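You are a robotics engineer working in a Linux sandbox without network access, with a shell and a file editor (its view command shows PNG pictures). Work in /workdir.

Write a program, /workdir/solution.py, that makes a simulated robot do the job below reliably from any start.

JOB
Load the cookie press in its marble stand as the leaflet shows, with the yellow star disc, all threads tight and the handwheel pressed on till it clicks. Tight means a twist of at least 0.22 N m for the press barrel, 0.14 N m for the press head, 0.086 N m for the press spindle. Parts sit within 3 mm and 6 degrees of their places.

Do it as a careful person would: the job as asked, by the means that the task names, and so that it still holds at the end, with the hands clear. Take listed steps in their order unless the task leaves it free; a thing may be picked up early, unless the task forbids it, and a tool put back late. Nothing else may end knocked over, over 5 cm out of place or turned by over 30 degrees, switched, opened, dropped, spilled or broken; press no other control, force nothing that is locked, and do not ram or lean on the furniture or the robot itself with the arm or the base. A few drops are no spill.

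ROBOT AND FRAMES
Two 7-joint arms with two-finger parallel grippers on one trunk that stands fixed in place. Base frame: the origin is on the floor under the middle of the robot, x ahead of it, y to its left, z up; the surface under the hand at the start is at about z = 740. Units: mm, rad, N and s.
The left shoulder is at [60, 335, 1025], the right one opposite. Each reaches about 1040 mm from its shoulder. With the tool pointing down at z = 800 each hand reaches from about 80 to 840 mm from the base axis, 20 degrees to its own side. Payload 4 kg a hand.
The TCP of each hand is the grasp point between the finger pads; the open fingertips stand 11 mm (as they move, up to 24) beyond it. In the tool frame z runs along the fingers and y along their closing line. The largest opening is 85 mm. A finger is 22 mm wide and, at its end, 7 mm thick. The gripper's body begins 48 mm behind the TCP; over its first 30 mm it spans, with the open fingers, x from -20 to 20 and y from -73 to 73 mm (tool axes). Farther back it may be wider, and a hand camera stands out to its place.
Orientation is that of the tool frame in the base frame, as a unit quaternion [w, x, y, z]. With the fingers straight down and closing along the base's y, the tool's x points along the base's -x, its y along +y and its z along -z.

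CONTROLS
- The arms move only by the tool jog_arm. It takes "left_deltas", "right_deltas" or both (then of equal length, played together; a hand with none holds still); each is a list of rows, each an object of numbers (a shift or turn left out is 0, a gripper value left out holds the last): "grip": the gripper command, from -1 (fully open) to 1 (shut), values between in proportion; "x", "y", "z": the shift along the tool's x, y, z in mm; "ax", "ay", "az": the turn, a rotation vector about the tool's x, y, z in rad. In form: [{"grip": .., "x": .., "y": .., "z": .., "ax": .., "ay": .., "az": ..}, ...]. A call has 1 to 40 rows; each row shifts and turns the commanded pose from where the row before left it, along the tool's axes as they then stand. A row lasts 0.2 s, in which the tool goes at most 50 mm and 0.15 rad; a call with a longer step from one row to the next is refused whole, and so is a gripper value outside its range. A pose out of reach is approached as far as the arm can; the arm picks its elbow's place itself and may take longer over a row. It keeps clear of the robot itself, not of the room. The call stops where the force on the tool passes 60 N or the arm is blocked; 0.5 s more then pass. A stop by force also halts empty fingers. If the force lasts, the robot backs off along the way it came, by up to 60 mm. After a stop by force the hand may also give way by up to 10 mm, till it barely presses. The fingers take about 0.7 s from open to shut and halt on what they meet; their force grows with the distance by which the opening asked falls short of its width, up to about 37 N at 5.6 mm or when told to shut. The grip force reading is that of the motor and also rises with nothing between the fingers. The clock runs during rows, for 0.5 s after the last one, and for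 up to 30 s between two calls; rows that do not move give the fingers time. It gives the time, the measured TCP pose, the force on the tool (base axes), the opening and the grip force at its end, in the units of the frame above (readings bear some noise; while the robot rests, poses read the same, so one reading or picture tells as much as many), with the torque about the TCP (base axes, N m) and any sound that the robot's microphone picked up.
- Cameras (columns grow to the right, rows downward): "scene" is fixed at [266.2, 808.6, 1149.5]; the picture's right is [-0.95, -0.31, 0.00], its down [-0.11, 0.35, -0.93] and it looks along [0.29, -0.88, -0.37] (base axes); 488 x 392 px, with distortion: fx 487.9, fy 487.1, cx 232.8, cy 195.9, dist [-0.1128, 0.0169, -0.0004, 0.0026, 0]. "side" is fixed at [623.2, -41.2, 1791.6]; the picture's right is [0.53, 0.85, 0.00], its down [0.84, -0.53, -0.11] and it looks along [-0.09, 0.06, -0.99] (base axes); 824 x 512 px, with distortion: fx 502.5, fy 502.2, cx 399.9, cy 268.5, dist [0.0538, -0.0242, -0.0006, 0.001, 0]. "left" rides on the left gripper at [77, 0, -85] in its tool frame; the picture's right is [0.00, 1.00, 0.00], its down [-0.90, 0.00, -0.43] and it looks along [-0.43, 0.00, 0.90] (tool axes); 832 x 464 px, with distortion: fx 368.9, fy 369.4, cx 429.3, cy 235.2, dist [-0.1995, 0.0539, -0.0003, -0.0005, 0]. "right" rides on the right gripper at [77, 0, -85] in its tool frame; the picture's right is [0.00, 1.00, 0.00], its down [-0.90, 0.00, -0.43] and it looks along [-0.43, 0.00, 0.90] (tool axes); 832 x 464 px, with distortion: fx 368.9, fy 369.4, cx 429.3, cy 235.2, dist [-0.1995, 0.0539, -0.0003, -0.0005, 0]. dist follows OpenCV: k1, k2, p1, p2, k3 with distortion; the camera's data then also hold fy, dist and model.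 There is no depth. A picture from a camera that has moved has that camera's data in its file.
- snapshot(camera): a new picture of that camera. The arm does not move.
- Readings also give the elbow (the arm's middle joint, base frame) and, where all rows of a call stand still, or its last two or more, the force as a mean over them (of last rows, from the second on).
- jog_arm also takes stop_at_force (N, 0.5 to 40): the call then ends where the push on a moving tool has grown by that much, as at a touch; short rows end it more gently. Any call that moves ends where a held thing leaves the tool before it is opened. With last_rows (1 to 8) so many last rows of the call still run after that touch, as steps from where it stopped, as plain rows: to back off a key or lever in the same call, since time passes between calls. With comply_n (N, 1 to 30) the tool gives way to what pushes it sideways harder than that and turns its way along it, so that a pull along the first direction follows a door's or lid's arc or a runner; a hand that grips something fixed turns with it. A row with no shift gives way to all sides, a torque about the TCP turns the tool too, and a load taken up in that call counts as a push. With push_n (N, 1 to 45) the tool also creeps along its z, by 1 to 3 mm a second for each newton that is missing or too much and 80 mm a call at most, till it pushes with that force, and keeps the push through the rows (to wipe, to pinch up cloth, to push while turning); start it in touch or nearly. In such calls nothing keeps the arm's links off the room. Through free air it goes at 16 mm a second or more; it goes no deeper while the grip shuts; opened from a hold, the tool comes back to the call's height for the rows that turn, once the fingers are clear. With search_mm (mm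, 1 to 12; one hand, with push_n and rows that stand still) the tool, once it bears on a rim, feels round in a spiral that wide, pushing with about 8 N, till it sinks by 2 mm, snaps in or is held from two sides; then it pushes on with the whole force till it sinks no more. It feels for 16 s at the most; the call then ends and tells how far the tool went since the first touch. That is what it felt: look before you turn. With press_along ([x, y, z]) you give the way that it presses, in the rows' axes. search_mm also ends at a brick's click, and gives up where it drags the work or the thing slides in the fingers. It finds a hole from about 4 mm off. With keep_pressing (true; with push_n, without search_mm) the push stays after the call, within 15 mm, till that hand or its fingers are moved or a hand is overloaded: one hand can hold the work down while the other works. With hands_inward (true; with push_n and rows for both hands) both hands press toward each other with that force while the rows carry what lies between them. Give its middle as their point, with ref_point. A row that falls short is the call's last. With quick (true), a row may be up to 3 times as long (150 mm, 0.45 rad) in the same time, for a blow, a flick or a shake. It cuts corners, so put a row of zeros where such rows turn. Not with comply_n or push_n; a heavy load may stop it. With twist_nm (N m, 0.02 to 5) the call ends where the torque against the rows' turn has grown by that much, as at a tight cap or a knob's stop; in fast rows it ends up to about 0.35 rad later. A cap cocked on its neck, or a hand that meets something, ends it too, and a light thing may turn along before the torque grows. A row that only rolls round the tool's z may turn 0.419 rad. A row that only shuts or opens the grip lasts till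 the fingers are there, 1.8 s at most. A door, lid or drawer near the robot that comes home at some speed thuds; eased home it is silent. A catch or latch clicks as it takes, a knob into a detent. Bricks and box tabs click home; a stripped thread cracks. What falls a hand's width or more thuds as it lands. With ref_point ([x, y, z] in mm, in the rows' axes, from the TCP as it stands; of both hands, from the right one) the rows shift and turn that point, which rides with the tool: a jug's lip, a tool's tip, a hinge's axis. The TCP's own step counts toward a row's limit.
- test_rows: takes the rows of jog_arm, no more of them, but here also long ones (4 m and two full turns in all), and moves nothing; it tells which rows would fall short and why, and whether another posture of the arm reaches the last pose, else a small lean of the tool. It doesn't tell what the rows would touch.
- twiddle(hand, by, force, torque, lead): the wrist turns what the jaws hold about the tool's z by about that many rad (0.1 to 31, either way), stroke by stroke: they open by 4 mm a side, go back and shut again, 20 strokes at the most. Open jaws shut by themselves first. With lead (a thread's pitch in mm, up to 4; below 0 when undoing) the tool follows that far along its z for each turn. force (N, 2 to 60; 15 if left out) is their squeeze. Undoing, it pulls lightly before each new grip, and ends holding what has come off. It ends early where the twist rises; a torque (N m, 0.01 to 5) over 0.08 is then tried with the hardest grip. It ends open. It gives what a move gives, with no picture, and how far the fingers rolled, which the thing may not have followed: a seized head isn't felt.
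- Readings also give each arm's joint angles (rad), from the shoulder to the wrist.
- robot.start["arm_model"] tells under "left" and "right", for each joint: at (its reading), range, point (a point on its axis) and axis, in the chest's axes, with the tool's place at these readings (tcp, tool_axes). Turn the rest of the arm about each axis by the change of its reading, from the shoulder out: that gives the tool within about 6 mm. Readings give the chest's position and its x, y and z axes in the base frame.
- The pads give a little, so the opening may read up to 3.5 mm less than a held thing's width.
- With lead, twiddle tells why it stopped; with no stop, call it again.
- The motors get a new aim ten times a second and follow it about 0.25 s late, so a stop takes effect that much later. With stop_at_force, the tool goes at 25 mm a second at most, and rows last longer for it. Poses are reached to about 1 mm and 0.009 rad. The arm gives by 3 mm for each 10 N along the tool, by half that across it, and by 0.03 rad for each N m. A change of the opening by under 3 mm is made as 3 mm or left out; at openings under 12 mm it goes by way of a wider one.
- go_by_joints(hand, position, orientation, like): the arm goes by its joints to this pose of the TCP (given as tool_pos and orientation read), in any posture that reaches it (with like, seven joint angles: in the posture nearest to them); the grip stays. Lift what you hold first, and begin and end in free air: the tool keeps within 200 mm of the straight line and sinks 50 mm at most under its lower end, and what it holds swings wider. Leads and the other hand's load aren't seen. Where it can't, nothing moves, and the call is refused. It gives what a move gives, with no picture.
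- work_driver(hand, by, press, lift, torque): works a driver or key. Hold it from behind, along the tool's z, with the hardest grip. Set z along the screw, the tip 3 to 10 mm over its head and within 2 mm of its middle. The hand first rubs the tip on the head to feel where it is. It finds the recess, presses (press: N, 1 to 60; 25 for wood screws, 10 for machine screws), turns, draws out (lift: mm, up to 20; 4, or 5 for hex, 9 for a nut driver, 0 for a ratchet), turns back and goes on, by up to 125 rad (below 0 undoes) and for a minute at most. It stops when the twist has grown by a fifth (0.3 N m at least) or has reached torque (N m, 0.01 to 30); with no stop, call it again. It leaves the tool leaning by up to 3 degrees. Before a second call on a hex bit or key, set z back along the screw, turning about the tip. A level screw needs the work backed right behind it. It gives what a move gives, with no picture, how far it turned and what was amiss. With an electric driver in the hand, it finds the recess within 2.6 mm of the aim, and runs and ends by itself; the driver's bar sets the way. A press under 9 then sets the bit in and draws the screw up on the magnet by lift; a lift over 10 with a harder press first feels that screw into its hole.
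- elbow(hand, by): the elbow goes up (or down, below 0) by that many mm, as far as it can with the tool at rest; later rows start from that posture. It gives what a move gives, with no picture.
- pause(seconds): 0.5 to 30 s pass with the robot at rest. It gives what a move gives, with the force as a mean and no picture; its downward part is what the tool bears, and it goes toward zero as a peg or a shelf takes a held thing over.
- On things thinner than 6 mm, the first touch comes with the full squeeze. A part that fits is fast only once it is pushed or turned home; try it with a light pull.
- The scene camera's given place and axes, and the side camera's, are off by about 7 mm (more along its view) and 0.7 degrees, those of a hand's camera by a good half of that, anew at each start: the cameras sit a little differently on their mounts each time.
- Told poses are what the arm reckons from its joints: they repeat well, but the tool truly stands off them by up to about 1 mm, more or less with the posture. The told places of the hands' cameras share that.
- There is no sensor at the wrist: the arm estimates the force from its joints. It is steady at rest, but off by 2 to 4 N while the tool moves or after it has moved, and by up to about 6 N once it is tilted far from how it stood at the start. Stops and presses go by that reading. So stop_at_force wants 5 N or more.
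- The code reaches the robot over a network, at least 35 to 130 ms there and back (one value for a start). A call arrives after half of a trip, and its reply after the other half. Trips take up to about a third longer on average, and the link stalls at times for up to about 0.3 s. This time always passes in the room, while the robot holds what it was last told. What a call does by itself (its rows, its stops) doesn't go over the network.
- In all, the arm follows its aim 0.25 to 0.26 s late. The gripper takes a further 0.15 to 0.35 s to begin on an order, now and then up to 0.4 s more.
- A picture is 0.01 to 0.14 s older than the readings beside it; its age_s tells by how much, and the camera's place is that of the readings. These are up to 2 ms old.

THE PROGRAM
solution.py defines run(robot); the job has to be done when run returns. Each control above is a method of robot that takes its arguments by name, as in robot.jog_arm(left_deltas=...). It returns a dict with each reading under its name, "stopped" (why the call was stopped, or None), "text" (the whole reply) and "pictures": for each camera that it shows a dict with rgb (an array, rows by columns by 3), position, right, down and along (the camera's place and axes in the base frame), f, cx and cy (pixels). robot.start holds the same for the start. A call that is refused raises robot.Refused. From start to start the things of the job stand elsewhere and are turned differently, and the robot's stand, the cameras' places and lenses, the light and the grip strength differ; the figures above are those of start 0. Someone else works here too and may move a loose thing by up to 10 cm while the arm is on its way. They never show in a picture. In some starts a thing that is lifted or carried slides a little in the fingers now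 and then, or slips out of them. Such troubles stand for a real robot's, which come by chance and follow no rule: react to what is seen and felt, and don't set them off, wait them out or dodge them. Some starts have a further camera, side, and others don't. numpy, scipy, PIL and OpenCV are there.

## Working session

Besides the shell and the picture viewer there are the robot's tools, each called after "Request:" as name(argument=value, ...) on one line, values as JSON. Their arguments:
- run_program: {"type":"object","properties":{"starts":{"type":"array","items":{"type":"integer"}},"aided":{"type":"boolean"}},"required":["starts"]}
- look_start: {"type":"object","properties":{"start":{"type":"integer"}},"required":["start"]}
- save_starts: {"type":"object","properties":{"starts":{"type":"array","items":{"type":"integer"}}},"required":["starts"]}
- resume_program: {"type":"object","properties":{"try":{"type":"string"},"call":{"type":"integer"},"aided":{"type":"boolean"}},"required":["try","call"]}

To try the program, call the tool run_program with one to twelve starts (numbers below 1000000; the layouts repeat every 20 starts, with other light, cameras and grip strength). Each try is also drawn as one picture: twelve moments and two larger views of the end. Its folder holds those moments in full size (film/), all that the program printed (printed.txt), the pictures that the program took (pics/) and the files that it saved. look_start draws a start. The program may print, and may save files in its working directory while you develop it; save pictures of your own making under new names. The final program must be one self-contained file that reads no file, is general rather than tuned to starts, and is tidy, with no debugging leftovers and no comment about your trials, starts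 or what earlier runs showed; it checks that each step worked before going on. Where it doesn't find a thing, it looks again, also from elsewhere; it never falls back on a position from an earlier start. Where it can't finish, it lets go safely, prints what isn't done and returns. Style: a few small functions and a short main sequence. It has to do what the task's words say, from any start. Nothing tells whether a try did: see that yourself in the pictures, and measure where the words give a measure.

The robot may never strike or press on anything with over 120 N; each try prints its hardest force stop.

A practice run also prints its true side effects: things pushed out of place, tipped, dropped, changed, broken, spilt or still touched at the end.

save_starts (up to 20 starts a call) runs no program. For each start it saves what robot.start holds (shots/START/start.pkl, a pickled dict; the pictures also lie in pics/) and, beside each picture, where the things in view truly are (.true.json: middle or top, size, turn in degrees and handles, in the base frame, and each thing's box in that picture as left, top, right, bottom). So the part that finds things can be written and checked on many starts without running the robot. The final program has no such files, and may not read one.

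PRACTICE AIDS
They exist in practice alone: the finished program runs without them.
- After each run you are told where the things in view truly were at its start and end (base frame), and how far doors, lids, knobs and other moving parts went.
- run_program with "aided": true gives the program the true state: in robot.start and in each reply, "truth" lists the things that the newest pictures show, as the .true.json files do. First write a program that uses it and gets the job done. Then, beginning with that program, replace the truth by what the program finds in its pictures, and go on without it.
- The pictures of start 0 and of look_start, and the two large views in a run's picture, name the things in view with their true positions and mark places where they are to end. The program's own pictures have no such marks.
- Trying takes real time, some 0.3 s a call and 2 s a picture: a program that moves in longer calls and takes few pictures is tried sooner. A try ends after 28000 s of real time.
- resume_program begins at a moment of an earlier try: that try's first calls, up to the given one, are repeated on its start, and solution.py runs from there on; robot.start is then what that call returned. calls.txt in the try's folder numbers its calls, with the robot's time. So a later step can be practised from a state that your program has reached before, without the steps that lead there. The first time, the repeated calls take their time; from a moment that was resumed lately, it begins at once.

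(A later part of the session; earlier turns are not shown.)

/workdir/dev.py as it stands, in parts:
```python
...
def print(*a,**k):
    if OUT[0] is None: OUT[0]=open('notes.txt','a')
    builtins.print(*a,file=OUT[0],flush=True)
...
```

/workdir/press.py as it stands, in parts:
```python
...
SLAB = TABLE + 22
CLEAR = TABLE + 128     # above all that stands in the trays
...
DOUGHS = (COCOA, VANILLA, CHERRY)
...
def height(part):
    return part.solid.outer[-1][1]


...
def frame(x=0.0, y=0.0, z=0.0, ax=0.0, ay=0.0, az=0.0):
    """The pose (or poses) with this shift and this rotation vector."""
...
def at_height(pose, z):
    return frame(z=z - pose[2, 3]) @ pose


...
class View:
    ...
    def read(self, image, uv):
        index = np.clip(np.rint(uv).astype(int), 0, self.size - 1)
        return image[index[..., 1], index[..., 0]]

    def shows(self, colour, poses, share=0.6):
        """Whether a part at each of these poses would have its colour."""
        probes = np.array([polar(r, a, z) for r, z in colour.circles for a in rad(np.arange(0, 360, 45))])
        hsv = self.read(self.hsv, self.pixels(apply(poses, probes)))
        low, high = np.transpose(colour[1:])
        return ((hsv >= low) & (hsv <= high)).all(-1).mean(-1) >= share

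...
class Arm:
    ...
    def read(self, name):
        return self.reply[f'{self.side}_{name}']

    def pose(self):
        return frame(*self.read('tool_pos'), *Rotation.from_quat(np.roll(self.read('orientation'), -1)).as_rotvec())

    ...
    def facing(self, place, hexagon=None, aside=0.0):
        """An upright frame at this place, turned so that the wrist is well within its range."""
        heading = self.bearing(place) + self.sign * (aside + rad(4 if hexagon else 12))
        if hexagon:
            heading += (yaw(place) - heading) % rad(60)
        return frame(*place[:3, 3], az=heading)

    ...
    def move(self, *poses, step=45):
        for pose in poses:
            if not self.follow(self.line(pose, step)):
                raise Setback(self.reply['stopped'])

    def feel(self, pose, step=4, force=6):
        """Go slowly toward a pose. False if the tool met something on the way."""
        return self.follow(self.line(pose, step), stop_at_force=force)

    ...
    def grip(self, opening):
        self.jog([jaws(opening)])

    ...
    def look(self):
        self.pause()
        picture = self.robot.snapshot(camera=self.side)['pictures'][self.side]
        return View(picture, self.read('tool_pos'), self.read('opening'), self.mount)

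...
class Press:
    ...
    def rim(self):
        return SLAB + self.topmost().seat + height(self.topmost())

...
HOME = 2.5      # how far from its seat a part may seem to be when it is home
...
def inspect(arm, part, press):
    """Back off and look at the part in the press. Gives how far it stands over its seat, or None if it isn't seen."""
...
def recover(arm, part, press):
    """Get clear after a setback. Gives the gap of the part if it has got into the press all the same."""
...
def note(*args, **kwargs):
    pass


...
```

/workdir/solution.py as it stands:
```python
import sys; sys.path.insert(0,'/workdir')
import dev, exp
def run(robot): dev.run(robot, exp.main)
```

```bash
cd /workdir; sed -n 1,430p press.py
```

```text
"""Load the cookie press in its marble stand, in the order that the leaflet shows.

The hand cameras are calibrated on the finger pads. Parts are found by laying their
outlines over the pictures, and are measured again in the fingers before they go in.
Poses are 4 x 4 matrices in mm; a part's frame has its origin at its foot, z along its axis.
"""
import itertools
from collections import namedtuple

import cv2
import numpy as np
from numpy import radians as rad
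from numpy.linalg import inv, norm
from scipy.ndimage import map_coordinates
from scipy.spatial.transform import Rotation

# ------------------------------------------------------------------ the things

TABLE = 740
TRAY = TABLE + 4
SLAB = TABLE + 22
CLEAR = TABLE + 128     # above all that stands in the trays
HOVER = 32              # from a held part's foot down to the rim that it is to enter

# A body of revolution: (radius, height) along its outside and its bore; either may be a hexagon.
Solid = namedtuple('Solid', 'outer bore hexagon', defaults=((), None))
# Read on circles (radius, height): hue in degrees, saturation, and value over the picture's median.
Colour = namedtuple('Colour', 'circles hue saturation value', defaults=((-60, 300), (0, 1), (0, 9)))
# proof: the twist in N m that it must bear, well over what counts as tight.
Thread = namedtuple('Thread', 'pitch proof')
# seat: its foot's height over the stand's slab when home; rest: when it is set on (None: it is let fall).
# width: across the grip; hold: the fingertips' height over its foot; ask: the opening asked for to hold it.
Part = namedtuple('Part', 'name hand solid colour seat rest width hold ask lies thread',
                  defaults=(None, 0, 0, 0, TRAY, None))

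SOCKET = Part('marble stand', 'left', Solid([(38, 0), (38, 10)], [(27.1, 0), (27.1, 10)], 'bore'),
              Colour([(34, 10)], value=(0, 0.7)), seat=0, lies=SLAB)
RING = Part('nose ring', 'left',
            Solid([(26.5, 0), (26.5, 24)], [(14.9, 0), (14.9, 7.9), (22.5, 7.9), (22.5, 24)], 'outer'),
            Colour([(24.5, 24)], (10, 34), (0.33, 1)), seat=0, rest=0, width=53, hold=14)
DISC = Part('star disc', 'right', Solid([(21.75, 0), (21.75, 4)]),
            Colour([(17, 4)], (35, 60), (0.6, 1)), seat=8, width=43.5, hold=-1, ask=40, lies=TABLE + 16)
BARREL = Part('barrel', 'left', Solid([(22, 0), (22, 115)], [(19, 0), (19, 113.5), (20.1, 115)]),
              Colour([(8, 115)], value=(0, 0.7)), seat=12, rest=18, width=44.5, hold=85, thread=Thread(3, 0.38))
COCOA = Part('cocoa dough', 'right', Solid([(15.6, 0), (17.75, 2.3), (17.75, 23.3), (15.5, 26)]),
             Colour([(12, 26)], (9, 29), (0.25, 0.72), (0, 1.1)), seat=12, width=35.3, hold=14, ask=32.2)
VANILLA = COCOA._replace(name='vanilla dough', colour=Colour([(12, 26)], (30, 66), (0.15, 0.58), (0.7, 9)), seat=38)
CHERRY = COCOA._replace(name='cherry dough', colour=Colour([(12, 26)], (-40, 8), (0.25, 0.58), (0.45, 9)), seat=64)
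PISTON = Part('piston', 'left', Solid([(18.4, 0), (18.4, 17), (8, 17.5), (8, 35.6)]),
              Colour([(6, 30)], saturation=(0, 0.4), value=(0.5, 9)), seat=90, width=16, hold=24)
HEAD = Part('head', 'left',
            Solid([(26.5, 0), (26.5, 12.7), (25, 14.4), (11, 14.4), (11, 26)],
                  [(22.6, 0), (22.6, 6), (5, 6), (5, 22), (6.7, 26)]),
            Colour([(19, 14)], (10, 34), (0.45, 1)), seat=117, rest=123, width=53.5, hold=2, thread=Thread(3, 0.3))
SPINDLE = Part('spindle', 'left',
               Solid([(3.9, 0), (5, 2), (5, 70), (12.1, 70), (12.1, 82.8), (5, 82.8), (5, 92), (3.5, 94)]),
               Colour([(9, 15), (8, 78)], saturation=(0, 0.4)), seat=126, rest=138, width=24, hold=71,
               thread=Thread(4, 0.22))
WHEEL = Part('handwheel', 'left', Solid([(12, 0), (12, 14), (22.9, 14), (22.9, 25), (0, 29)], [(5.5, 0), (5.5, 11)]),
             Colour([(12, 27)], (-14, 11), (0.52, 1)), seat=209, rest=210, width=45.5, hold=10)
ORDER = (RING, DISC, BARREL, COCOA, VANILLA, CHERRY, PISTON, HEAD, SPINDLE, WHEEL)
DOUGHS = (COCOA, VANILLA, CHERRY)
COLLAR, HOLDER = Solid([(12.1, 70), (12.1, 82.8)]), Solid([(13, 0), (13, 39.5)])    # of the spindle


class Setback(Exception):
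    """A step went wrong in a way that another try may mend."""


class Failure(Exception):
    """The job can't go on."""


def height(part):
    return part.solid.outer[-1][1]


def standing(part):
    """What shows of a part that waits in its tray."""
    return [COLLAR, HOLDER] if part is SPINDLE else [part.solid]


def raised(solid, by):
    return Solid([(r, z + by) for r, z in solid.outer], [(r, z + by) for r, z in solid.bore], solid.hexagon)


# ------------------------------------------------------------------ poses

def frame(x=0.0, y=0.0, z=0.0, ax=0.0, ay=0.0, az=0.0):
    """The pose (or poses) with this shift and this rotation vector."""
    values = np.stack(np.broadcast_arrays(x, y, z, ax, ay, az), -1)
    pose = np.zeros(values.shape[:-1] + (4, 4))
    pose[..., :3, :3] = Rotation.from_rotvec(values[..., 3:]).as_matrix()
    pose[..., :3, 3], pose[..., 3, 3] = values[..., :3], 1
    return pose


def between(a, b):
    """The shift and rotation vector that lead from pose a to pose b, in a's axes."""
    step = inv(a) @ b
    return np.r_[step[:3, 3], Rotation.from_matrix(step[:3, :3]).as_rotvec()]


def apply(pose, points):
    return points @ np.swapaxes(pose[..., :3, :3], -1, -2) + pose[..., None, :3, 3]


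def shifted(pose, pivot, move):
    return pivot @ frame(*np.transpose(move)) @ inv(pivot) @ pose


def yaw(pose):
    return np.arctan2(-pose[0, 1], pose[1, 1])


def at_height(pose, z):
    return frame(z=z - pose[2, 3]) @ pose


def finger_tip(opening):
    """How far the fingertips stand beyond the TCP."""
    return np.sqrt(57.15 ** 2 - (opening / 2 - 5) ** 2) - 32.2


def grasp_at(z, opening, lean):
    """The tool's pose in a part's frame: fingertips at this height, pads on its axis, wrist leaning back."""
    return frame(z=z + 7, ay=np.pi - lean) @ frame(z=7 / np.cos(lean) - finger_tip(opening))


# ------------------------------------------------------------------ seeing

MOUNT = frame(77, 0, -85, ay=rad(-25.44)) @ frame(az=np.pi / 2)
NUDGES = np.diag([0.1] * 3 + [0.002] * 3)


class View:
    """A hand camera's picture. Edges are rows of a point and a direction along the edge."""

    def __init__(self, picture, tool_pos, opening, mount):
        self.lens, self.opening, self.held = picture, opening, None
        told = Rotation.from_matrix(np.array([picture[k] for k in ('right', 'down', 'along')]).T)
        self.tool = frame(*tool_pos, *(told * Rotation.from_matrix(MOUNT[:3, :3].T)).as_rotvec())
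        self.camera = self.tool @ mount
        self.rgb = cv2.GaussianBlur(picture['rgb'].astype(np.float32), (0, 0), 0.8)
        self.hsv = cv2.cvtColor(cv2.GaussianBlur(self.rgb, (0, 0), 1.2), cv2.COLOR_RGB2HSV)
        self.hsv[..., 0] = (self.hsv[..., 0] + 60) % 360 - 60
        self.hsv[..., 2] /= np.median(self.hsv[..., 2])
        gx, gy = np.gradient(self.rgb, axis=1), np.gradient(self.rgb, axis=0)
        xx, yy, xy = (gx * gx).sum(2), (gy * gy).sum(2), (gx * gy).sum(2)
        self.noise = np.sqrt(np.median(xx + yy)) + 0.05
        field = np.dstack([xx - yy, 2 * xy]) / (xx + yy + (2.5 * self.noise) ** 2)[..., None]
        self.field = cv2.GaussianBlur(field.astype(np.float32), (0, 0), 0.8)
        self.size = np.array(self.rgb.shape[1::-1])

    def pixels(self, points):
        seen = apply(inv(self.camera), points)
        x, y = np.moveaxis(np.clip(seen[..., :2] / np.maximum(seen[..., 2:], 1e-3), -2, 2), -1, 0)
        k1, k2, p1, p2, k3 = self.lens['dist']
        r2 = x * x + y * y
        gain = 1 + r2 * (k1 + r2 * (k2 + r2 * k3))
        u = x * gain + 2 * p1 * x * y + p2 * (r2 + 2 * x * x)
        v = y * gain + 2 * p2 * x * y + p1 * (r2 + 2 * y * y)
        return np.stack([self.lens['f'] * u + self.lens['cx'], self.lens['fy'] * v + self.lens['cy']], -1)

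    def read(self, image, uv):
        index = np.clip(np.rint(uv).astype(int), 0, self.size - 1)
        return image[index[..., 1], index[..., 0]]

    def shows(self, colour, poses, share=0.6):
        """Whether a part at each of these poses would have its colour."""
        probes = np.array([polar(r, a, z) for r, z in colour.circles for a in rad(np.arange(0, 360, 45))])
        hsv = self.read(self.hsv, self.pixels(apply(poses, probes)))
        low, high = np.transpose(colour[1:])
        return ((hsv >= low) & (hsv <= high)).all(-1).mean(-1) >= share

    def normals(self, edges, poses):
        """The pixels of edge points, and the directions across the edges there."""
        uv = self.pixels(apply(poses, edges[:, :3]))
        along = self.pixels(apply(poses, edges[:, :3] + 0.1 * edges[:, 3:])) - uv
        return uv, along[..., ::-1] * [1, -1] / (norm(along, axis=-1, keepdims=True) + 1e-9)

    def rates(self, edges, pose, pivot):
        """How many pixels each edge point goes across its edge, per mm or rad about the pivot."""
        uv, n = self.normals(edges, pose)
        moved = self.pixels(apply(shifted(pose, pivot, NUDGES), edges[:, :3]))
        return ((moved - uv) * n).sum(-1).T / NUDGES.diagonal()

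    def agreement(self, edges, poses):
        """How well the picture's own edges run along these: about 0 by chance, 1 at best."""
        uv, n = self.normals(edges, poses)
        field = self.read(self.field, uv)
        return (field[..., 0] * (n[..., 0] ** 2 - n[..., 1] ** 2) + field[..., 1] * 2 * n[..., 0] * n[..., 1]).mean(-1)

    def offsets(self, edges, pose, reach):
        """For each edge point, the pixels to the nearest edge in the picture, and how clear that is."""
        uv, n = self.normals(edges, pose)
        steps = np.arange(-reach - 1, reach + 1.1, 0.5)
        line = uv[:, None] + n[:, None] * steps[:, None]
        at = np.stack([line + side * n[:, None, ::-1] * [1, -1] for side in (-1, 0, 1)])
        profile = np.stack([map_coordinates(self.rgb[..., c], [at[..., 1], at[..., 0]], order=1, mode='nearest').mean(0)
                            for c in range(3)], -1)
        slope = norm(profile[:, 2:] - profile[:, :-2], axis=-1)
        a, b, c = slope[:, :-2], slope[:, 1:-1], slope[:, 2:]
        clear = np.where((b >= a) & (b > c), b ** 2 / (b ** 2 + (3 * self.noise) ** 2), 0)
        best = np.arange(len(uv)), np.argmax(clear * np.exp(-0.5 * (steps[2:-2] / reach) ** 2), 1)
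        peak = 0.25 * (a - c)[best] / np.minimum((a - 2 * b + c)[best], -1e-6)
        return steps[best[1] + 2] + np.clip(peak, -0.25, 0.25), clear[best]


def polar(r, angle, z):
    return r * np.cos(angle), r * np.sin(angle), z


def segment(a, b, spacing=2.0):
    a, way = np.array(a, float), np.subtract(b, a)
    count = max(int(norm(way) / spacing), 1)
    return [np.r_[a + way * (i + 0.5) / count, way / norm(way)] for i in range(count)]


def contours(profile, hexagon, eye):
    """The rims and flanks of one surface, as seen from the eye."""
    edges, corners = [], rad(np.arange(0, 361, 60))
    for r, z in profile:
        if hexagon:
            edges += [e for a, b in zip(corners, corners[1:]) for e in segment(polar(r / 0.866, a, z), polar(r / 0.866, b, z))]
        elif r:
            edges += [(*polar(r, a, z), -np.sin(a), np.cos(a), 0) for a in np.linspace(0, 2 * np.pi, int(3 * r) + 6)[1:]]
    for (r, z0), (r1, z1) in zip(profile, profile[1:]):
        if r == r1:
            spread = np.arccos(r / max(norm(eye[:2]), r))
            sides = corners[1:] if hexagon else np.arctan2(eye[1], eye[0]) + np.array([-spread, spread])
            r = r / 0.866 if hexagon else r
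            edges += [e for a in sides for e in segment(polar(r, a, z0), polar(r, a, z1), 3)]
    return edges


def inside(solid, points, margin=0.1):
    x, y, z = np.moveaxis(points, -1, 0)
    radius, flats = np.hypot(x, y), np.maximum(abs(y), 0.5 * abs(y) + 0.866 * abs(x))
    radii, heights = np.transpose(solid.outer)
    filled = (flats if solid.hexagon == 'outer' else radius) < np.interp(z, heights, radii, -9, -9) - margin
    if solid.bore:
        radii, heights = np.transpose(solid.bore)
        filled &= (flats if solid.hexagon == 'bore' else radius) > np.interp(z, heights, radii, -9, -9) + margin
    return filled


def outline(view, body, pose, screens=(), share=0.2):
    """The edges of a body's solids that the camera sees; none if the hand hides all but that share of them."""
    eye = (inv(pose) @ view.camera)[:3, 3]
    edges = np.array([e for s in body for e in contours(s.outer, s.hexagon == 'outer', eye)
                      + contours(s.bore, s.hexagon == 'bore', eye)])
    rays = edges[:, None, :3] + (eye - edges[:, None, :3]) * (np.linspace(0.05, 0.9, 70) ** 2)[:, None]
    facing = ~np.any([inside(solid, rays) for solid in (*body, *screens)], (0, 2))
    edges, rays = edges[facing], rays[facing]
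    x, y, z = np.moveaxis(apply(inv(view.tool) @ pose, rays), -1, 0)
    up, out = finger_tip(view.opening) - z, abs(y) - view.opening / 2
    hidden = (abs(x) < 14) & (up > -1) & (out > -0.7) & (out < 9 + 1.5 * up)
    if view.held:
        hidden |= inside(view.held[0]._replace(bore=()), apply(inv(view.held[1]) @ pose, rays), -1.5)
    uv = view.pixels(apply(pose, edges[:, :3]))
    seen = ~hidden.any(1) & ((uv > 3) & (uv < view.size - 4)).all(1)
    return edges[seen] if seen.sum() >= max(30, share * len(edges)) else None


def search(view, edges, pose, pivot, span):
    """The move about the pivot, on a grid within the span, that lays the edges best on the picture."""
    counts = np.rint(np.percentile(abs(view.rates(edges, pose, pivot)), 80, axis=0) * span / 2).astype(int)
    grid = np.array(list(itertools.product(*[np.linspace(-s, s, 2 * k + 1) if k else [0] for s, k in zip(span, counts)])))
    few = edges[::len(edges) // 100 + 1]
    scores = np.concatenate([view.agreement(few, shifted(pose, pivot, moves))
                             for moves in np.array_split(grid, len(grid) // 2000 + 1)])
    return grid[np.argmax(scores)], scores.max()


def settle(view, edges, pose, pivot, span, move, reach):
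    """Refine a move so that the edges fall on those in the picture; the span limits what they leave open."""
    now = shifted(pose, pivot, move)
    offset, clear = view.offsets(edges, now, reach)
    rates, prior = view.rates(edges, now, pivot), 4 / np.maximum(span, 1e-6) ** 2
    step = np.zeros(6)
    for width in (reach, 1, 0.5, 0.5):
        weighted = rates.T * clear * (400 / len(edges)) / (1 + ((offset - rates @ step) / width) ** 2)
        step = np.linalg.solve(weighted @ rates + np.diag(prior), weighted @ offset - prior * move)
    return move + step


def match(view, body, pose, span, pivot=None, screens=(), share=0.2):
    """The pose of a body within the span (mm, rad) of the given one, and the picture's agreement with it."""
    pivot, move = pose if pivot is None else pivot, np.zeros(6)
    for reach in (0, 2.5, 1.5, 1.5):
        edges = outline(view, body, shifted(pose, pivot, move), screens, share)
        if edges is None:
            return pose, 0.0
        move = settle(view, edges, pose, pivot, span, move, reach) if reach else search(view, edges, pose, pivot, span)[0]
    pose = shifted(pose, pivot, move)
    return pose, view.agreement(edges, pose)


def scan(view, body, colour, z, screens=()):
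    """The best match of an upright body anywhere on the table, or None."""
    turn = 0.52 * any(solid.hexagon for solid in body)
    spots = frame(*np.mgrid[-20:20:4, -20:20:4].reshape(2, -1))
    guesses = []
    for x, y in itertools.product(range(340, 900, 40), range(-560, 600, 40)):
        cell = frame(x, y, z)
        uv = view.pixels(cell[None, :3, 3])
        if ((uv > 0) & (uv < view.size)).all() and view.shows(colour, cell @ spots).any():
            edges = outline(view, body, cell, screens, 0.7)
            if edges is not None:
                move, score = search(view, edges, cell, cell, (21, 21, 0, 0, 0, turn))
                guesses.append((score, cell @ frame(*move)))
    guesses = sorted((g for g in guesses if view.shows(colour, g[1])), key=lambda g: -g[0])
    found = [match(view, body, pose, (5, 5, 3, 0, 0, turn / 3), None, screens, 0.8) for _, pose in guesses[:4]]
    return max(found, key=lambda f: f[1], default=(None, 0.0))


def calibrate(view):
    """The camera's true mount, from a picture of the wide open pads, and the picture's agreement with it."""
    lines = (((-6, 0, 11), (5, 0, 11), 1), ((-11, 0, -24), (-11, 0, 5), 1.5), ((11, 1.4, -24), (11, 1.4, 4), 1.5),
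             ((11, 6.45, -24), (11, 6.45, 4), 1.5), ((11, 2, -26.5), (11, 6, -26.5), 0.5), ((10, 1, 8.8), (10, 5, 8.8), 0.5))
    edges = np.array([e for side in (-1, 1) for *ends, spacing in lines
                      for e in segment(*[(x, side * (42.5 + y), z) for x, y, z in ends], spacing)])
    move, _ = search(view, edges, view.tool, view.camera, (9, 9, 16, 0, 0, 0))
    for reach in (3, 2, 1.5, 1.5):
        move = settle(view, edges, view.tool, view.camera, (12, 12, 16, 0.025, 0.025, 0.025), move, reach)
    return MOUNT @ inv(frame(*move)), view.agreement(edges, shifted(view.tool, view.camera, move))


# ------------------------------------------------------------------ the arms

POSTURE = [-0.15, 0.45, -0.7, 1.45, 0.3, 1.35, 2.5]     # elbow up and out; the arms' joints are mirrored
SURVEYS = ((555, 275, 1030, 0), (660, 275, 1010, 9), (570, 90, 1080, 5), (470, 280, 1020, 0), (600, 430, 1020, 5),
           (470, 400, 1040, 0))
PARKED = 5
LEANS = rad(np.arange(0, 37, 3))
WRIST, REACH = 310, 716     # from the wrist to the TCP, and the farthest from the shoulder to the wrist


def jaws(opening):
    return {'grip': float(np.clip(1 - opening / 42.5, -1, 1))}


class Arm:
    """One arm, with the pose last commanded (aim) and the tool's pose in the frame of what it holds (grasp)."""

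    def __init__(self, robot, side):
        self.robot, self.side, self.reply = robot, side, robot.start
        self.sign = 1 if side == 'left' else -1
        self.shoulder = np.add(robot.start['chest position'], [60, 335 * self.sign, 0])
        self.aim, self.mount, self.grasp, self.source, self.heard = self.pose(), MOUNT, None, None, ''

    def read(self, name):
        return self.reply[f'{self.side}_{name}']

    def pose(self):
        return frame(*self.read('tool_pos'), *Rotation.from_quat(np.roll(self.read('orientation'), -1)).as_rotvec())

    def reaches(self, pose):
        return norm(pose[:3, 3] - WRIST * pose[:3, 2] - self.shoulder) < REACH

    def bearing(self, place):
        return np.arctan2(place[1, 3] - self.shoulder[1], place[0, 3] - self.shoulder[0])

    def facing(self, place, hexagon=None, aside=0.0):
        """An upright frame at this place, turned so that the wrist is well within its range."""
        heading = self.bearing(place) + self.sign * (aside + rad(4 if hexagon else 12))
        if hexagon:
            heading += (yaw(place) - heading) % rad(60)
        return frame(*place[:3, 3], az=heading)

    def survey(self, index):
        x, y, z, lean = SURVEYS[index]
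        return frame(x, y * self.sign, z, az=self.sign * rad(8)) @ frame(ay=np.pi - rad(lean))

    def follow(self, poses, **options):
        """Go through these poses, one a row. False if a stop ended it early."""
        rows = [dict(zip(('x', 'y', 'z', 'ax', 'ay', 'az'), between(a, b).round(6).tolist()))
                for a, b in zip([self.aim, *poses], poses)]
        self.aim = poses[-1]
        return all(self.jog(rows[first:first + 40], **options) for first in range(0, len(rows), 40))

    def line(self, pose, step):
        way = between(self.aim, pose)
        count = int(max(norm(way[:3]) / step, norm(way[3:]) / 0.14)) + 1
        return [self.aim @ frame(*way * (i + 1) / count) for i in range(count)]

    def move(self, *poses, step=45):
        for pose in poses:
            if not self.follow(self.line(pose, step)):
                raise Setback(self.reply['stopped'])

    def feel(self, pose, step=4, force=6):
        """Go slowly toward a pose. False if the tool met something on the way."""
        return self.follow(self.line(pose, step), stop_at_force=force)

    def rise(self, z):
        if self.aim[2, 3] < z - 2:
            self.move(at_height(self.aim, z), step=25)

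    def trim(self, about):
        """Take it that the aim of this point (a frame in the tool) is where the point has got to."""
        self.aim = frame(*(self.pose() @ about - self.aim @ about)[:3, 3]) @ self.aim

    def jog(self, rows, **options):
        """Play these rows. False if a stop ended them early."""
        self.reply = self.robot.jog_arm(**{f'{self.side}_deltas': rows}, **options)
        self.heard += self.reply['text'].partition('heard:')[2]
        if self.reply['stopped']:
            self.aim = self.pose()
        return not self.reply['stopped']

    def grip(self, opening):
        self.jog([jaws(opening)])

    def push_down(self, force, **options):
        """Press straight down with this force."""
        self.jog([{}] * 8, push_n=force, press_along=(-self.aim[2, :3]).tolist(), **options)
        self.aim = self.pose()

    def pinch(self, opening):
        """Close on a soft thing. Asking for a little more at once keeps the jaws from tightening on it."""
        for ask in opening - np.array([0, 0, 1, 2, 3]):
            self.grip(ask + 9)
            self.jog([{**jaws(ask), 'z': 0.01}, {**jaws(ask + 0.8), 'z': -0.01}, {}, {}])
            note('pinch', ask, self.read('opening'), self.read('finger_force'))
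            if self.read('finger_force') > 0.8 and self.read('opening') < ask + 1.5:
                return

    def pause(self, seconds=0.5):
```

```bash
cd /workdir; sed -n 430,860p press.py
```

```text
    def pause(self, seconds=0.5):
        self.reply = self.robot.pause(seconds=seconds)

    def look(self):
        self.pause()
        picture = self.robot.snapshot(camera=self.side)['pictures'][self.side]
        return View(picture, self.read('tool_pos'), self.read('opening'), self.mount)

    def get_ready(self):
        """Take up a known posture, and calibrate the camera on the open fingers."""
        pose = self.survey(0)
        turn = np.roll(Rotation.from_matrix(pose[:3, :3]).as_quat(), 1)
        self.reply = self.robot.go_by_joints(hand=self.side, position=pose[:3, 3].tolist(), orientation=turn.tolist(),
                                             like=POSTURE)
        self.aim = self.pose()
        for index in range(len(SURVEYS)):
            self.move(self.survey(index))
            mount, score = calibrate(self.look())
            note('calibrate', self.side, between(MOUNT, mount), score)
            if score > 0.6:
                self.mount = mount
                return
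        raise Failure(f'the {self.side} camera does not make out its fingers')


# ------------------------------------------------------------------ the press

class Press:
    """The stand (place: the floor of its socket) with the parts that are in it so far."""

    def __init__(self):
        self.place, self.parts = None, [SOCKET]

    def solids(self, but=None):
        return [raised(part.solid, part.seat) for part in self.parts if part is not but]

    def topmost(self):
        return max(self.parts, key=lambda part: part.seat + height(part))

    def rim(self):
        return SLAB + self.topmost().seat + height(self.topmost())

    def landing(self, arm, part):
        """The pose in which this arm holds a part with its foot on the rim."""
        place = arm.facing(at_height(self.place, self.rim()), part.solid.hexagon)
        return place @ frame(az=FIRST_TURN * bool(part.thread))

    def find(self, arm):
        """Look for the stand's socket from one viewpoint after another."""
        for index in (2, 0, 1, 3, 4):
            arm.move(at_height(arm.survey(index), max(arm.aim[2, 3], SURVEYS[index][2])))
            place, score = scan(arm.look(), [SOCKET.solid], SOCKET.colour, SLAB, self.solids(but=SOCKET))
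            note('find stand', place, score)
            if score > 0.4:
                self.place = frame(*place[:2, 3], SLAB, az=yaw(place))
                return
        raise Failure('the marble stand is not to be seen')

    def measure(self, view):
        """Bring the place up to date from a close view of the topmost part. False if that isn't there."""
        top = self.topmost()
        body, pivot = [raised(top.solid, top.seat)], at_height(self.place, self.rim())
        span = (7, 7, 0.6, 0.005, 0.005, 0.12 * bool(top.solid.hexagon))
        pose, score = match(view, body, self.place, span, pivot, self.solids(but=top))
        note('measure press', top.name, between(pivot, pose @ inv(self.place) @ pivot), score, view=view, body=body, pose=pose, screens=self.solids(but=top))
        if score > 0.3:
            self.place = frame(*(pose @ inv(self.place) @ pivot)[:2, 3], SLAB, az=yaw(pose))
        return score > 0.3


# ------------------------------------------------------------------ fetching

def least_lean(arm, places, z, opening):
    """The most upright grasp with which the arm reaches all these places."""
    for lean in LEANS:
        grasp = grasp_at(max(z, min(z, 2) + 10 * np.sin(lean) * (z > 0)), opening, lean)
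        if all(arm.reaches(place @ grasp) for place in places):
            return grasp
    raise Setback('it is out of reach')


def plan_grasp(arm, part, place, press):
    crossing = max(CLEAR, press.rim() + HOVER)
    places = [at_height(place, crossing), at_height(press.landing(arm, part), crossing)]
    return least_lean(arm, places, part.hold if place[2, 3] > TRAY + 5 else max(part.hold, 0.6), part.width)


def look_closely(arm, part, place, span, levels):
    """The place of a part that stands on one of these levels near the given place (or None), and the picture."""
    view, turn = arm.look(), 0.1 * bool(part.solid.hexagon)
    fits = [match(view, standing(part)[:1], at_height(place, z), (span, span, 0.01, 0, 0, turn)) for z in levels]
    seen, score = max(fits, key=lambda fit: fit[1] + 0.06 * (fit is fits[0]))
    note('hover' if span > 5 else 'around', part.name, between(place, seen), [round(float(f[1]), 2) for f in fits], view.shows(part.colour, seen), score, view=view, body=standing(part), pose=seen, truth=part.name)
    return seen if score > 0.27 else None, view


def approach(arm, part, press, aside):
    """Find a part and bring the open hand over it. Gives its place."""
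    for turn, index in enumerate(2 * list(range(len(SURVEYS)))):
        arm.rise(max(CLEAR, press.rim()) + 40)
        arm.move(arm.survey(index))
        view = arm.look()
        place, score = scan(view, standing(part), part.colour, part.lies)
        note('scan', part.name, index, place, score, view=view if score < 0.5 else None, truth=score < 0.5 and part.name)
        if score < max(0.55 - 0.06 * turn, 0.33) or norm((place - press.place)[:2, 3]) < 45:
            continue
        place = arm.facing(at_height(place, part.lies), part.solid.hexagon, aside)
        hover = frame(z=height(part) - part.hold + 30) @ place @ plan_grasp(arm, part, place, press)
        arm.grip(part.width + 18)
        arm.move(at_height(hover, max(hover[2, 3], CLEAR + 25)))
        if arm.feel(hover, step=5, force=8):
            place, view = look_closely(arm, part, place, 14, (part.lies, *{TABLE, TRAY, SLAB} - {part.lies}))
            if place is not None and view.shows(part.colour, place):
                return place
    raise Failure(f'the {part.name} is not to be seen')


def pick(arm, part, press, aside):
    place = approach(arm, part, press, aside)
    grasp = plan_grasp(arm, part, place, press)
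    arm.move(frame(z=height(part) - part.hold + 15) @ place @ grasp)
    arm.trim(np.eye(4))
    if not arm.feel(place @ grasp, step=5, force=8):
        raise Setback('the fingers met something')
    place, _ = look_closely(arm, part, place, 3, [place[2, 3]])
    if place is None:
        raise Setback('it is no longer between the fingers')
    if part in DOUGHS:
        arm.pinch(part.ask)
    else:
        if part.ask:
            arm.grip(part.width + 4)
        arm.grip(part.ask)
    note('gripped', part.name, arm.read('opening'), arm.read('finger_force'), between(grasp, inv(place) @ arm.pose()))
    if not -6 < arm.read('opening') - part.width < 2:
        raise Setback('the fingers missed it')
    arm.source, arm.grasp = place, inv(place) @ arm.pose()
    arm.grasp[1, 3] = 0
    arm.move(frame(z=42 if part is SPINDLE else 15) @ arm.aim, step=8)
    note('lifted', arm.read('opening'), arm.read('finger_force'))
    arm.rise(max(CLEAR, press.rim() + HOVER) + arm.grasp[2, 3])
    note('risen', arm.read('opening'), arm.read('finger_force'))


def measure_held(arm, part):
    """Look how the part sits in the fingers, and give the picture. It has slid only if that fits clearly better."""
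    view = arm.look()
    expected, pads = view.tool @ inv(arm.grasp), view.tool @ frame(z=finger_tip(part.width) - 7)
    pivot, turn = frame(*(pads - expected)[:3, 3]) @ expected, 0.03 * bool(part.solid.hexagon)
    squash = np.diag([1, view.opening / part.width if part in DOUGHS else 1, 1, 1])
    spans = [(1.5, 1, 0.02, 0, 0, turn), (0.05, 1, 10, 0, 0.2, turn), (4, 1, 10, 0, 0.12, turn)]
    fits = [match(view, [part.solid], expected @ squash, span, pivot) for span in spans]
    pose, score = fits[np.argmax([score - 0.06 * rank for rank, (_, score) in enumerate(fits)])]
    pose = pose @ inv(squash)
    note('held', part.name, between(expected, pose), [round(float(f[1]), 2) for f in fits], score, view=view, body=[part.solid], pose=pose, truth=part.name)
    if score < 0.25:
        arm.grasp = None
        raise Setback('it is not in the fingers')
    arm.grasp, view.held = inv(pose) @ view.tool, (part.solid, pose)
    return view


# ------------------------------------------------------------------ fitting

FIRST_TURN = rad(25)
HOME = 2.5      # how far from its seat a part may seem to be when it is home


def carry(arm, part, press):
    """Bring the held part just over the press, upright and in line with it. Gives its pose there."""
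    def over(gap):
        return frame(z=gap) @ press.landing(arm, part)

    arm.move(at_height(over(0), max(CLEAR, press.rim() + HOVER)) @ arm.grasp, over(HOVER) @ arm.grasp, step=35)
    if not press.measure(measure_held(arm, part)):
        press.place = None
        raise Setback('the press is not where it was')
    arm.move(over(7) @ arm.grasp, step=8)
    press.measure(measure_held(arm, part))
    arm.trim(inv(arm.grasp))
    return over(2)


def set_on(arm, part, press):
    """Lower the held part till it rests on the press, or till the fingers are just over the rim."""
    over = carry(arm, part, press)
    if part.rest is None:
        tips = apply(arm.grasp, np.array([[x, 0, finger_tip(part.width)] for x in (-9, 9)]))
        goal = expected = press.rim() + 0.7 - tips[:, 2].min()
    else:
        expected = SLAB + part.rest
        goal = expected - 5
    arm.move(over @ arm.grasp, step=2)
    for force in (6, 8, 10, 0):
        if force:
            arm.feel(at_height(over, goal) @ arm.grasp, step=1.5, force=force)
        elif part not in (DISC, *DOUGHS):
            arm.push_down(8, search_mm=4)
            arm.push_down(2)
            press.place[:2, 3] = (arm.pose() @ inv(arm.grasp))[:2, 3]
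        foot = arm.pose() @ inv(arm.grasp)
        note('set on', part.name, force, between(at_height(over, expected), foot), arm.read('wrist_force'), bool(arm.reply['stopped']))
        if foot[2, 3] < expected + HOME:
            break
    if abs(foot[2, 3] - expected) > HOME:
        raise Setback('it did not go in')


def swing(arm, press, end, angle=0.0, gap=0.0, step=0.14, **options):
    """Screw the tool about the press's axis till it is this angle and gap short of the end. False if stopped."""
    now = short_of(end, arm.aim), (arm.aim - end)[2, 3]
    way = np.linspace(now, (angle, gap), int(abs(angle - now[0]) / step) + 2)[1:]
    return arm.follow([shifted(end, press.place, (0, 0, z, 0, 0, a)) for a, z in way], **options)


def short_of(end, tool):
    return (yaw(tool) - yaw(end) + rad(45)) % (2 * np.pi) - rad(45)


def widest_stroke(arm, part, press):
    """The tool's pose at the end of a stroke on the seated part, and the angle that the arm can sweep up to it."""
    end = frame(*press.place[:2, 3], SLAB + part.seat, az=arm.bearing(press.place) + rad(5))
    strokes = []
    for lean in LEANS[:-2]:
        grasp = grasp_at(part.hold - 3, part.width, lean)
        top = frame(z=part.rest - part.seat) @ end
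        reached = itertools.takewhile(lambda a: arm.reaches(top @ frame(az=a) @ grasp), rad(np.arange(0, 271, 5)))
        strokes.append((max(reached, default=0), -lean, end @ grasp))
    sweep, _, tool = max(strokes, key=lambda stroke: stroke[:2])
    return tool, max(sweep, rad(30))


def screw_home(arm, part, press, gap):
    """Run a part down by the gap with a light grip, which slips at the end, and tighten it. True if it is tight."""
    end, sweep = widest_stroke(arm, part, press)
    note('stroke', np.degrees(sweep), end[2, 2])
    arm.grip(part.width + 9)
    arm.move(frame(z=gap) @ end, step=5)
    arm.trim(np.eye(4))
    arm.move(frame(z=gap) @ end, step=5)
    per_rad = part.thread.pitch / (2 * np.pi)
    total = gap / per_rad + rad(20)
    count = int(total / sweep) + 1
    for _ in range(count):
        swing(arm, press, end, total / count, gap)
        arm.grip(part.width - 3)
        gap = max(gap - per_rad * total / count, 0)
        swing(arm, press, end, 0, gap)
        note('turned', gap, arm.read('opening'), arm.read('finger_force'), arm.read('wrist_force'), arm.read('moment')[2], arm.read('joint angles')[6], arm.reply['stopped'])
        arm.grip(part.width + 9)
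    return tighten(arm, part, press, end)


def tighten(arm, part, press, end):
    """Turn slowly with a hard grip. True once the part has borne its proof twist three times running."""
    borne = 0
    for _ in range(12):
        swing(arm, press, end, rad(35))
        swing(arm, press, end, rad(30))
        arm.grip(0)
        before, m0 = arm.pose(), arm.read('moment')[2]
        stopped = not swing(arm, press, end, step=0.02, twist_nm=part.thread.proof)
        firm = stopped and arm.read('opening') > part.width - 3
        note('proof', part.name, stopped, firm, np.degrees(yaw(arm.pose()) - yaw(before)), m0, arm.read('moment')[2], arm.read('opening'), arm.read('finger_force'), arm.read('wrist_force'))
        arm.grip(part.width + 9)
        borne = borne + 1 if firm else 0
        if borne == 3:
            return True
    return False


def start_thread(arm, part, press):
    """Give the held part its first turn. Gives the gap that is left."""
    angle = FIRST_TURN + rad(7)
    drop = angle * part.thread.pitch / (2 * np.pi)
    swing(arm, press, shifted(arm.aim, press.place, (0, 0, -drop, 0, 0, -angle)))
    return part.rest - part.seat - drop


def click_home(arm, part, press):
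    """Take hold of the part on the press and push it down, harder and harder. True if it clicked."""
    seat = arm.facing(frame(z=part.rest) @ press.place)
    tool = seat @ least_lean(arm, [frame(z=40) @ seat], part.hold, part.width)
    arm.grip(part.width + 9)
    arm.move(tool, step=5)
    arm.trim(np.eye(4))
    arm.move(tool, step=5)
    arm.grip(0)
    for force in (15, 25, 35, 45, 45):
        arm.push_down(force)
        note('press', arm.pose()[:3, 3], arm.read('wrist_force'), arm.heard)
        if 'snap' in arm.heard:
            break
    arm.push_down(1)
    arm.grip(part.width + 9)
    return 'snap' in arm.heard


def tamp(arm, part, press):
    """Nudge a part that has stuck on its way down with the shut fingers."""
    top = arm.facing(at_height(press.place, max(SLAB + part.seat + height(part), press.rim() - 10)))
    tool = top @ least_lean(arm, [frame(z=50) @ top], 1, 0)
    arm.move(frame(z=50) @ tool)
    arm.grip(0)
    arm.feel(tool, step=2, force=5)
    arm.move(frame(z=50) @ tool, step=10)
    arm.grip(part.width + 9)


def drive_home(arm, part, press, gap):
    """Finish a part that stands this gap over its seat. False if it isn't tight, or didn't click."""
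    if part.thread:
        return screw_home(arm, part, press, max(gap, 0))
    if part is WHEEL:
        return click_home(arm, part, press)
    if gap > HOME:
        tamp(arm, part, press)
    return True


def inspect(arm, part, press):
    """Back off and look at the part in the press. Gives how far it stands over its seat, or None if it isn't seen."""
    top = max(press.rim(), SLAB + part.seat + height(part))
    over = arm.facing(at_height(press.place, top))
    arm.move(frame(z=max(top + 12 - (arm.aim @ frame(z=finger_tip(part.width)))[2, 3], 0)) @ arm.aim, step=10)
    arm.move(over @ least_lean(arm, [over], 40, part.width))
    view, seat = arm.look(), frame(z=part.seat) @ press.place
    if part is DISC:
        note('inspect', part.name, view.shows(part.colour, seat, 0.3), 0, view=view, truth=part.name)
        return 0.0 if view.shows(part.colour, seat, 0.3) else None
    if part in DOUGHS:
        stuck = at_height(seat, top - 11)
        note('inspect', part.name, view.shows(part.colour, stuck, 1), 0, view=view, truth=part.name)
        return (stuck - seat)[2, 3] * view.shows(part.colour, stuck, 1)
    middle, span = frame(z=6) @ seat, (2.5, 2.5, 10, 0.02, 0.02, 0.06 * bool(part.solid.hexagon))
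    screens = [raised(solid, SLAB - middle[2, 3]) for solid in press.solids()]
    pose, score = match(view, [part.solid], middle, span, frame(z=height(part)) @ middle, screens)
    note('inspect', part.name, between(seat, pose), view.shows(part.colour, pose), score, view=view, body=[part.solid], pose=pose, screens=screens, truth=part.name)
    return (pose - seat)[2, 3] if score > (0.26 if part in (HEAD, SPINDLE, WHEEL) else 0.5) else None


def bring(arm, part, press, helper, aside):
    """Fetch a part, set it on the press and let go of it. Gives the gap that is left to screw down."""
    if press.place is None:
        press.find(helper)
        helper.move(helper.survey(PARKED))
    if arm.grasp is None:
        pick(arm, part, press, aside)
    arm.heard = ''
    set_on(arm, part, press)
    gap = start_thread(arm, part, press) if part.thread else 0.0
    arm.grip(part.width + 9)
    arm.grasp = None
    return gap


def recover(arm, part, press):
    """Get clear after a setback. Gives the gap of the part if it has got into the press all the same."""
    if arm.grasp is not None and 'left the tool' not in (arm.reply['stopped'] or ''):
        arm.feel(frame(z=20) @ arm.aim, force=15)
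        return None
    arm.grasp = None
    arm.grip(part.width + 18)
    arm.feel(at_height(arm.aim, max(arm.aim[2, 3], CLEAR + 40, press.rim() + height(part) + 40)), force=15)
    return None if press.place is None or part in DOUGHS else inspect(arm, part, press)


def fit(arm, part, press, helper):
    """Get one part home, trying again after a setback."""
    gap = None
    for aside in rad([0, 0, 45, 90, 0, 0, 45, 90, 0, 0]):
        try:
            if gap is None:
                gap = bring(arm, part, press, helper, aside)
            fast = drive_home(arm, part, press, gap)
            gap = inspect(arm, part, press)
            if fast and gap is not None and gap < HOME:
                return press.parts.append(part)
            print(f'{part.name}: not home yet')
        except Setback as setback:
            print(f'{part.name}: {setback}')
            gap = recover(arm, part, press)
    raise Failure(f'the {part.name} could not be fitted')


def withdraw(arm):
    """Put back what the hand holds, and take the hand clear."""
    arm.feel(at_height(arm.aim, max(arm.aim[2, 3], 1050)), force=15)
    if arm.grasp is not None:
        tool = arm.source @ arm.grasp
        arm.feel(at_height(tool, arm.aim[2, 3]), force=15)
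        arm.feel(tool)
        arm.grip(arm.read('opening') + 15)
        arm.feel(at_height(arm.aim, 1020), force=15)
    arm.feel(arm.survey(PARKED), force=15)


def note(*args, **kwargs):
    pass


def run(robot):
    left, right = Arm(robot, 'left'), Arm(robot, 'right')
    press = Press()
    try:
        for arm in (right, left):
            arm.get_ready()
        press.find(left)
        for part in ORDER:
            arm, helper = (left, right) if part.hand == 'left' else (right, left)
            helper.move(helper.survey(PARKED))
            fit(arm, part, press, helper)
    except (Failure, Setback, robot.Refused) as trouble:
        print(f'Stopped: {trouble}. Not done: {", ".join(p.name for p in ORDER if p not in press.parts)}.')
    for arm in (left, right):
        withdraw(arm)
```

```bash
cd /workdir; cp press.py press_v4.py; python3 - <<'E'
s=open('press.py').read()
s=s.replace('''def inspect(arm, part, press):
    """Back off and look at the part in the press. Gives how far it stands over its seat, or None if it isn't seen."""
    top = max(press.rim(), SLAB + part.seat + height(part))
    over = arm.facing(at_height(press.place, top))
''','''def inspect(arm, part, press, aside):
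    """Back off and look at the part in the press. Gives how far it stands over its seat, or None if it isn't seen."""
    top = max(press.rim(), SLAB + part.seat + height(part))
    over = arm.facing(at_height(press.place, top), aside=aside / 2)
''')
s=s.replace('''def recover(arm, part, press):''','''def recover(arm, part, press, aside):''')
s=s.replace('''    arm.grasp = None
    arm.grip(part.width + 18)
    arm.feel(at_height(arm.aim, max(arm.aim[2, 3], CLEAR + 40, press.rim() + height(part) + 40)), force=15)
    return None if press.place is None or part in DOUGHS else inspect(arm, part, press)
''','''    arm.grasp = None
    arm.grip(part.width + 18)
    arm.feel(at_height(arm.aim, max(arm.aim[2, 3], CLEAR + 40, press.rim() + height(part) + 40)), force=15)
    if press.place is not None and norm((arm.aim - press.place)[:2, 3]) < 25:
        return inspect(arm, part, press, aside)
''')
s=s.replace('''    for aside in rad([0, 0, 45, 90, 0, 0, 45, 90, 0, 0]):''','''    for aside in rad([0, 15, 45, 90, 0, 15, 45, 90, 0, 15]):''')
s=s.replace('''            gap = inspect(arm, part, press)
            if fast and gap is not None and gap < HOME:''','''            gap = inspect(arm, part, press, aside)
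            if fast and gap is not None and gap < HOME:''')
s=s.replace('''            gap = recover(arm, part, press)''','''            gap = recover(arm, part, press, aside)''')
s=s.replace('''        before, m0 = arm.pose(), arm.read('moment')[2]
''','''        before, m0 = arm.pose(), arm.read('moment')[2]  # DEV
''')
open('press.py','w').write(s)
E
cat > build.py <<'E'
"""press.py -> solution.py without the practice notes."""
import re
s=open('/workdir/press.py').read()
s=s.replace('''def note(*args, **kwargs):
    pass


''','')
s='\n'.join(l for l in s.split('\n') if not l.strip().startswith('note(') and not l.endswith('# DEV'))
assert 'note' not in s
compile(s,'solution.py','exec')
open('/workdir/solution.py','w').write(s)
print(len(s.split('\n')),'lines; longest',max(map(len,s.split('\n'))))
E
python3 build.py; python3 -m pyflakes solution.py 2>&1 | head
```

```text
824 lines; longest 127
python3.13: No module named pyflakes
```

```bash
cd /workdir; python3 - <<'E'
s=open('press.py').read()
s=s.replace('''def inspect(arm, part, press, aside):''','''def peer_in(arm, part, press):
    """Look straight down into the press with the hand turned round. True if the part shows on its seat."""
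    start, turned = arm.aim, arm.facing(at_height(press.place, press.rim() + 165), aside=rad(140))
    goal = turned @ frame(ay=np.pi + rad(25)) @ frame(*-arm.mount[:3, 3])
    arm.move(goal)
    view, seat = arm.look(), frame(z=part.seat) @ press.place
    note('peer', part.name, view.shows(part.colour, seat), 0, view=view, body=[part.solid], pose=seat, truth=part.name)
    arm.move(start)
    return view.shows(part.colour, seat)


def inspect(arm, part, press, aside):''')
s=s.replace('''    if part in DOUGHS:
        stuck = at_height(seat, top - 11)
''','''    if part in DOUGHS:
        peer_in(arm, part, press)
        stuck = at_height(seat, top - 11)
''')
open('press.py','w').write(s)
E
cat > solution.py <<'E'
import sys; sys.path.insert(0,'/workdir')
import dev
def run(robot): dev.run(robot)
E
cat lg.py
```

```text
import pickle,glob,numpy as np,cv2,sys
import press as P, dv
from numpy.linalg import inv
def logs(run): return pickle.load(open(glob.glob(f'/workdir/runs/{run}*/log.pkl')[0],'rb'))
def view(l):
    v=P.View(l['picture'],l['tool'][:3,3],l['opening'],inv(l['tool'])@l['camera'])
    if l.get('held'): v.held=(P.Solid(*l['held'][0]),l['held'][1])
    return v
def body(l): return [P.Solid(*b) for b in l['body']]
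def screens(l): return [P.Solid(*b) for b in l['screens']]
def pic(l,pose2=None,size=480,pad=25):
    v=view(l); b=body(l)
    if not b: return cv2.resize(v.lens['rgb'][:,:,::-1],None,fx=size/832,fy=size/832)
    e=P.outline(v,b,l['pose'],screens(l),0.0)
    if e is None: e=np.array([[0,0,0,1,0,0.],[20,20,20,1,0,0],[-20,-20,0,1,0,0]])
    uv=v.pixels(P.apply(l['pose'],e[:,:3])); uv2=None
    if pose2 is not None:
        e2=P.outline(v,b,pose2,screens(l),0.0); uv2=v.pixels(P.apply(pose2,e2[:,:3]))
    sc=l['score']
    return dv.draw(v,uv[::2],None if uv2 is None else uv2[::2],sc=size,pad=pad,txt=f"{l['n']} {l['tag']} {sc if isinstance(sc,str) else round(float(sc),2)}")
if __name__=='__main__':
    L=logs(sys.argv[1]); ns=sys.argv[2:]
    ims=[pic(l) for l in L if not ns or any(str(l['n'])==n or (not n.isdigit() and n in l['tag']) for n in ns)]
    dv.tile(ims,'lg',cols=min(4,len(ims)),size=400 if len(ims)>6 else 480)
```

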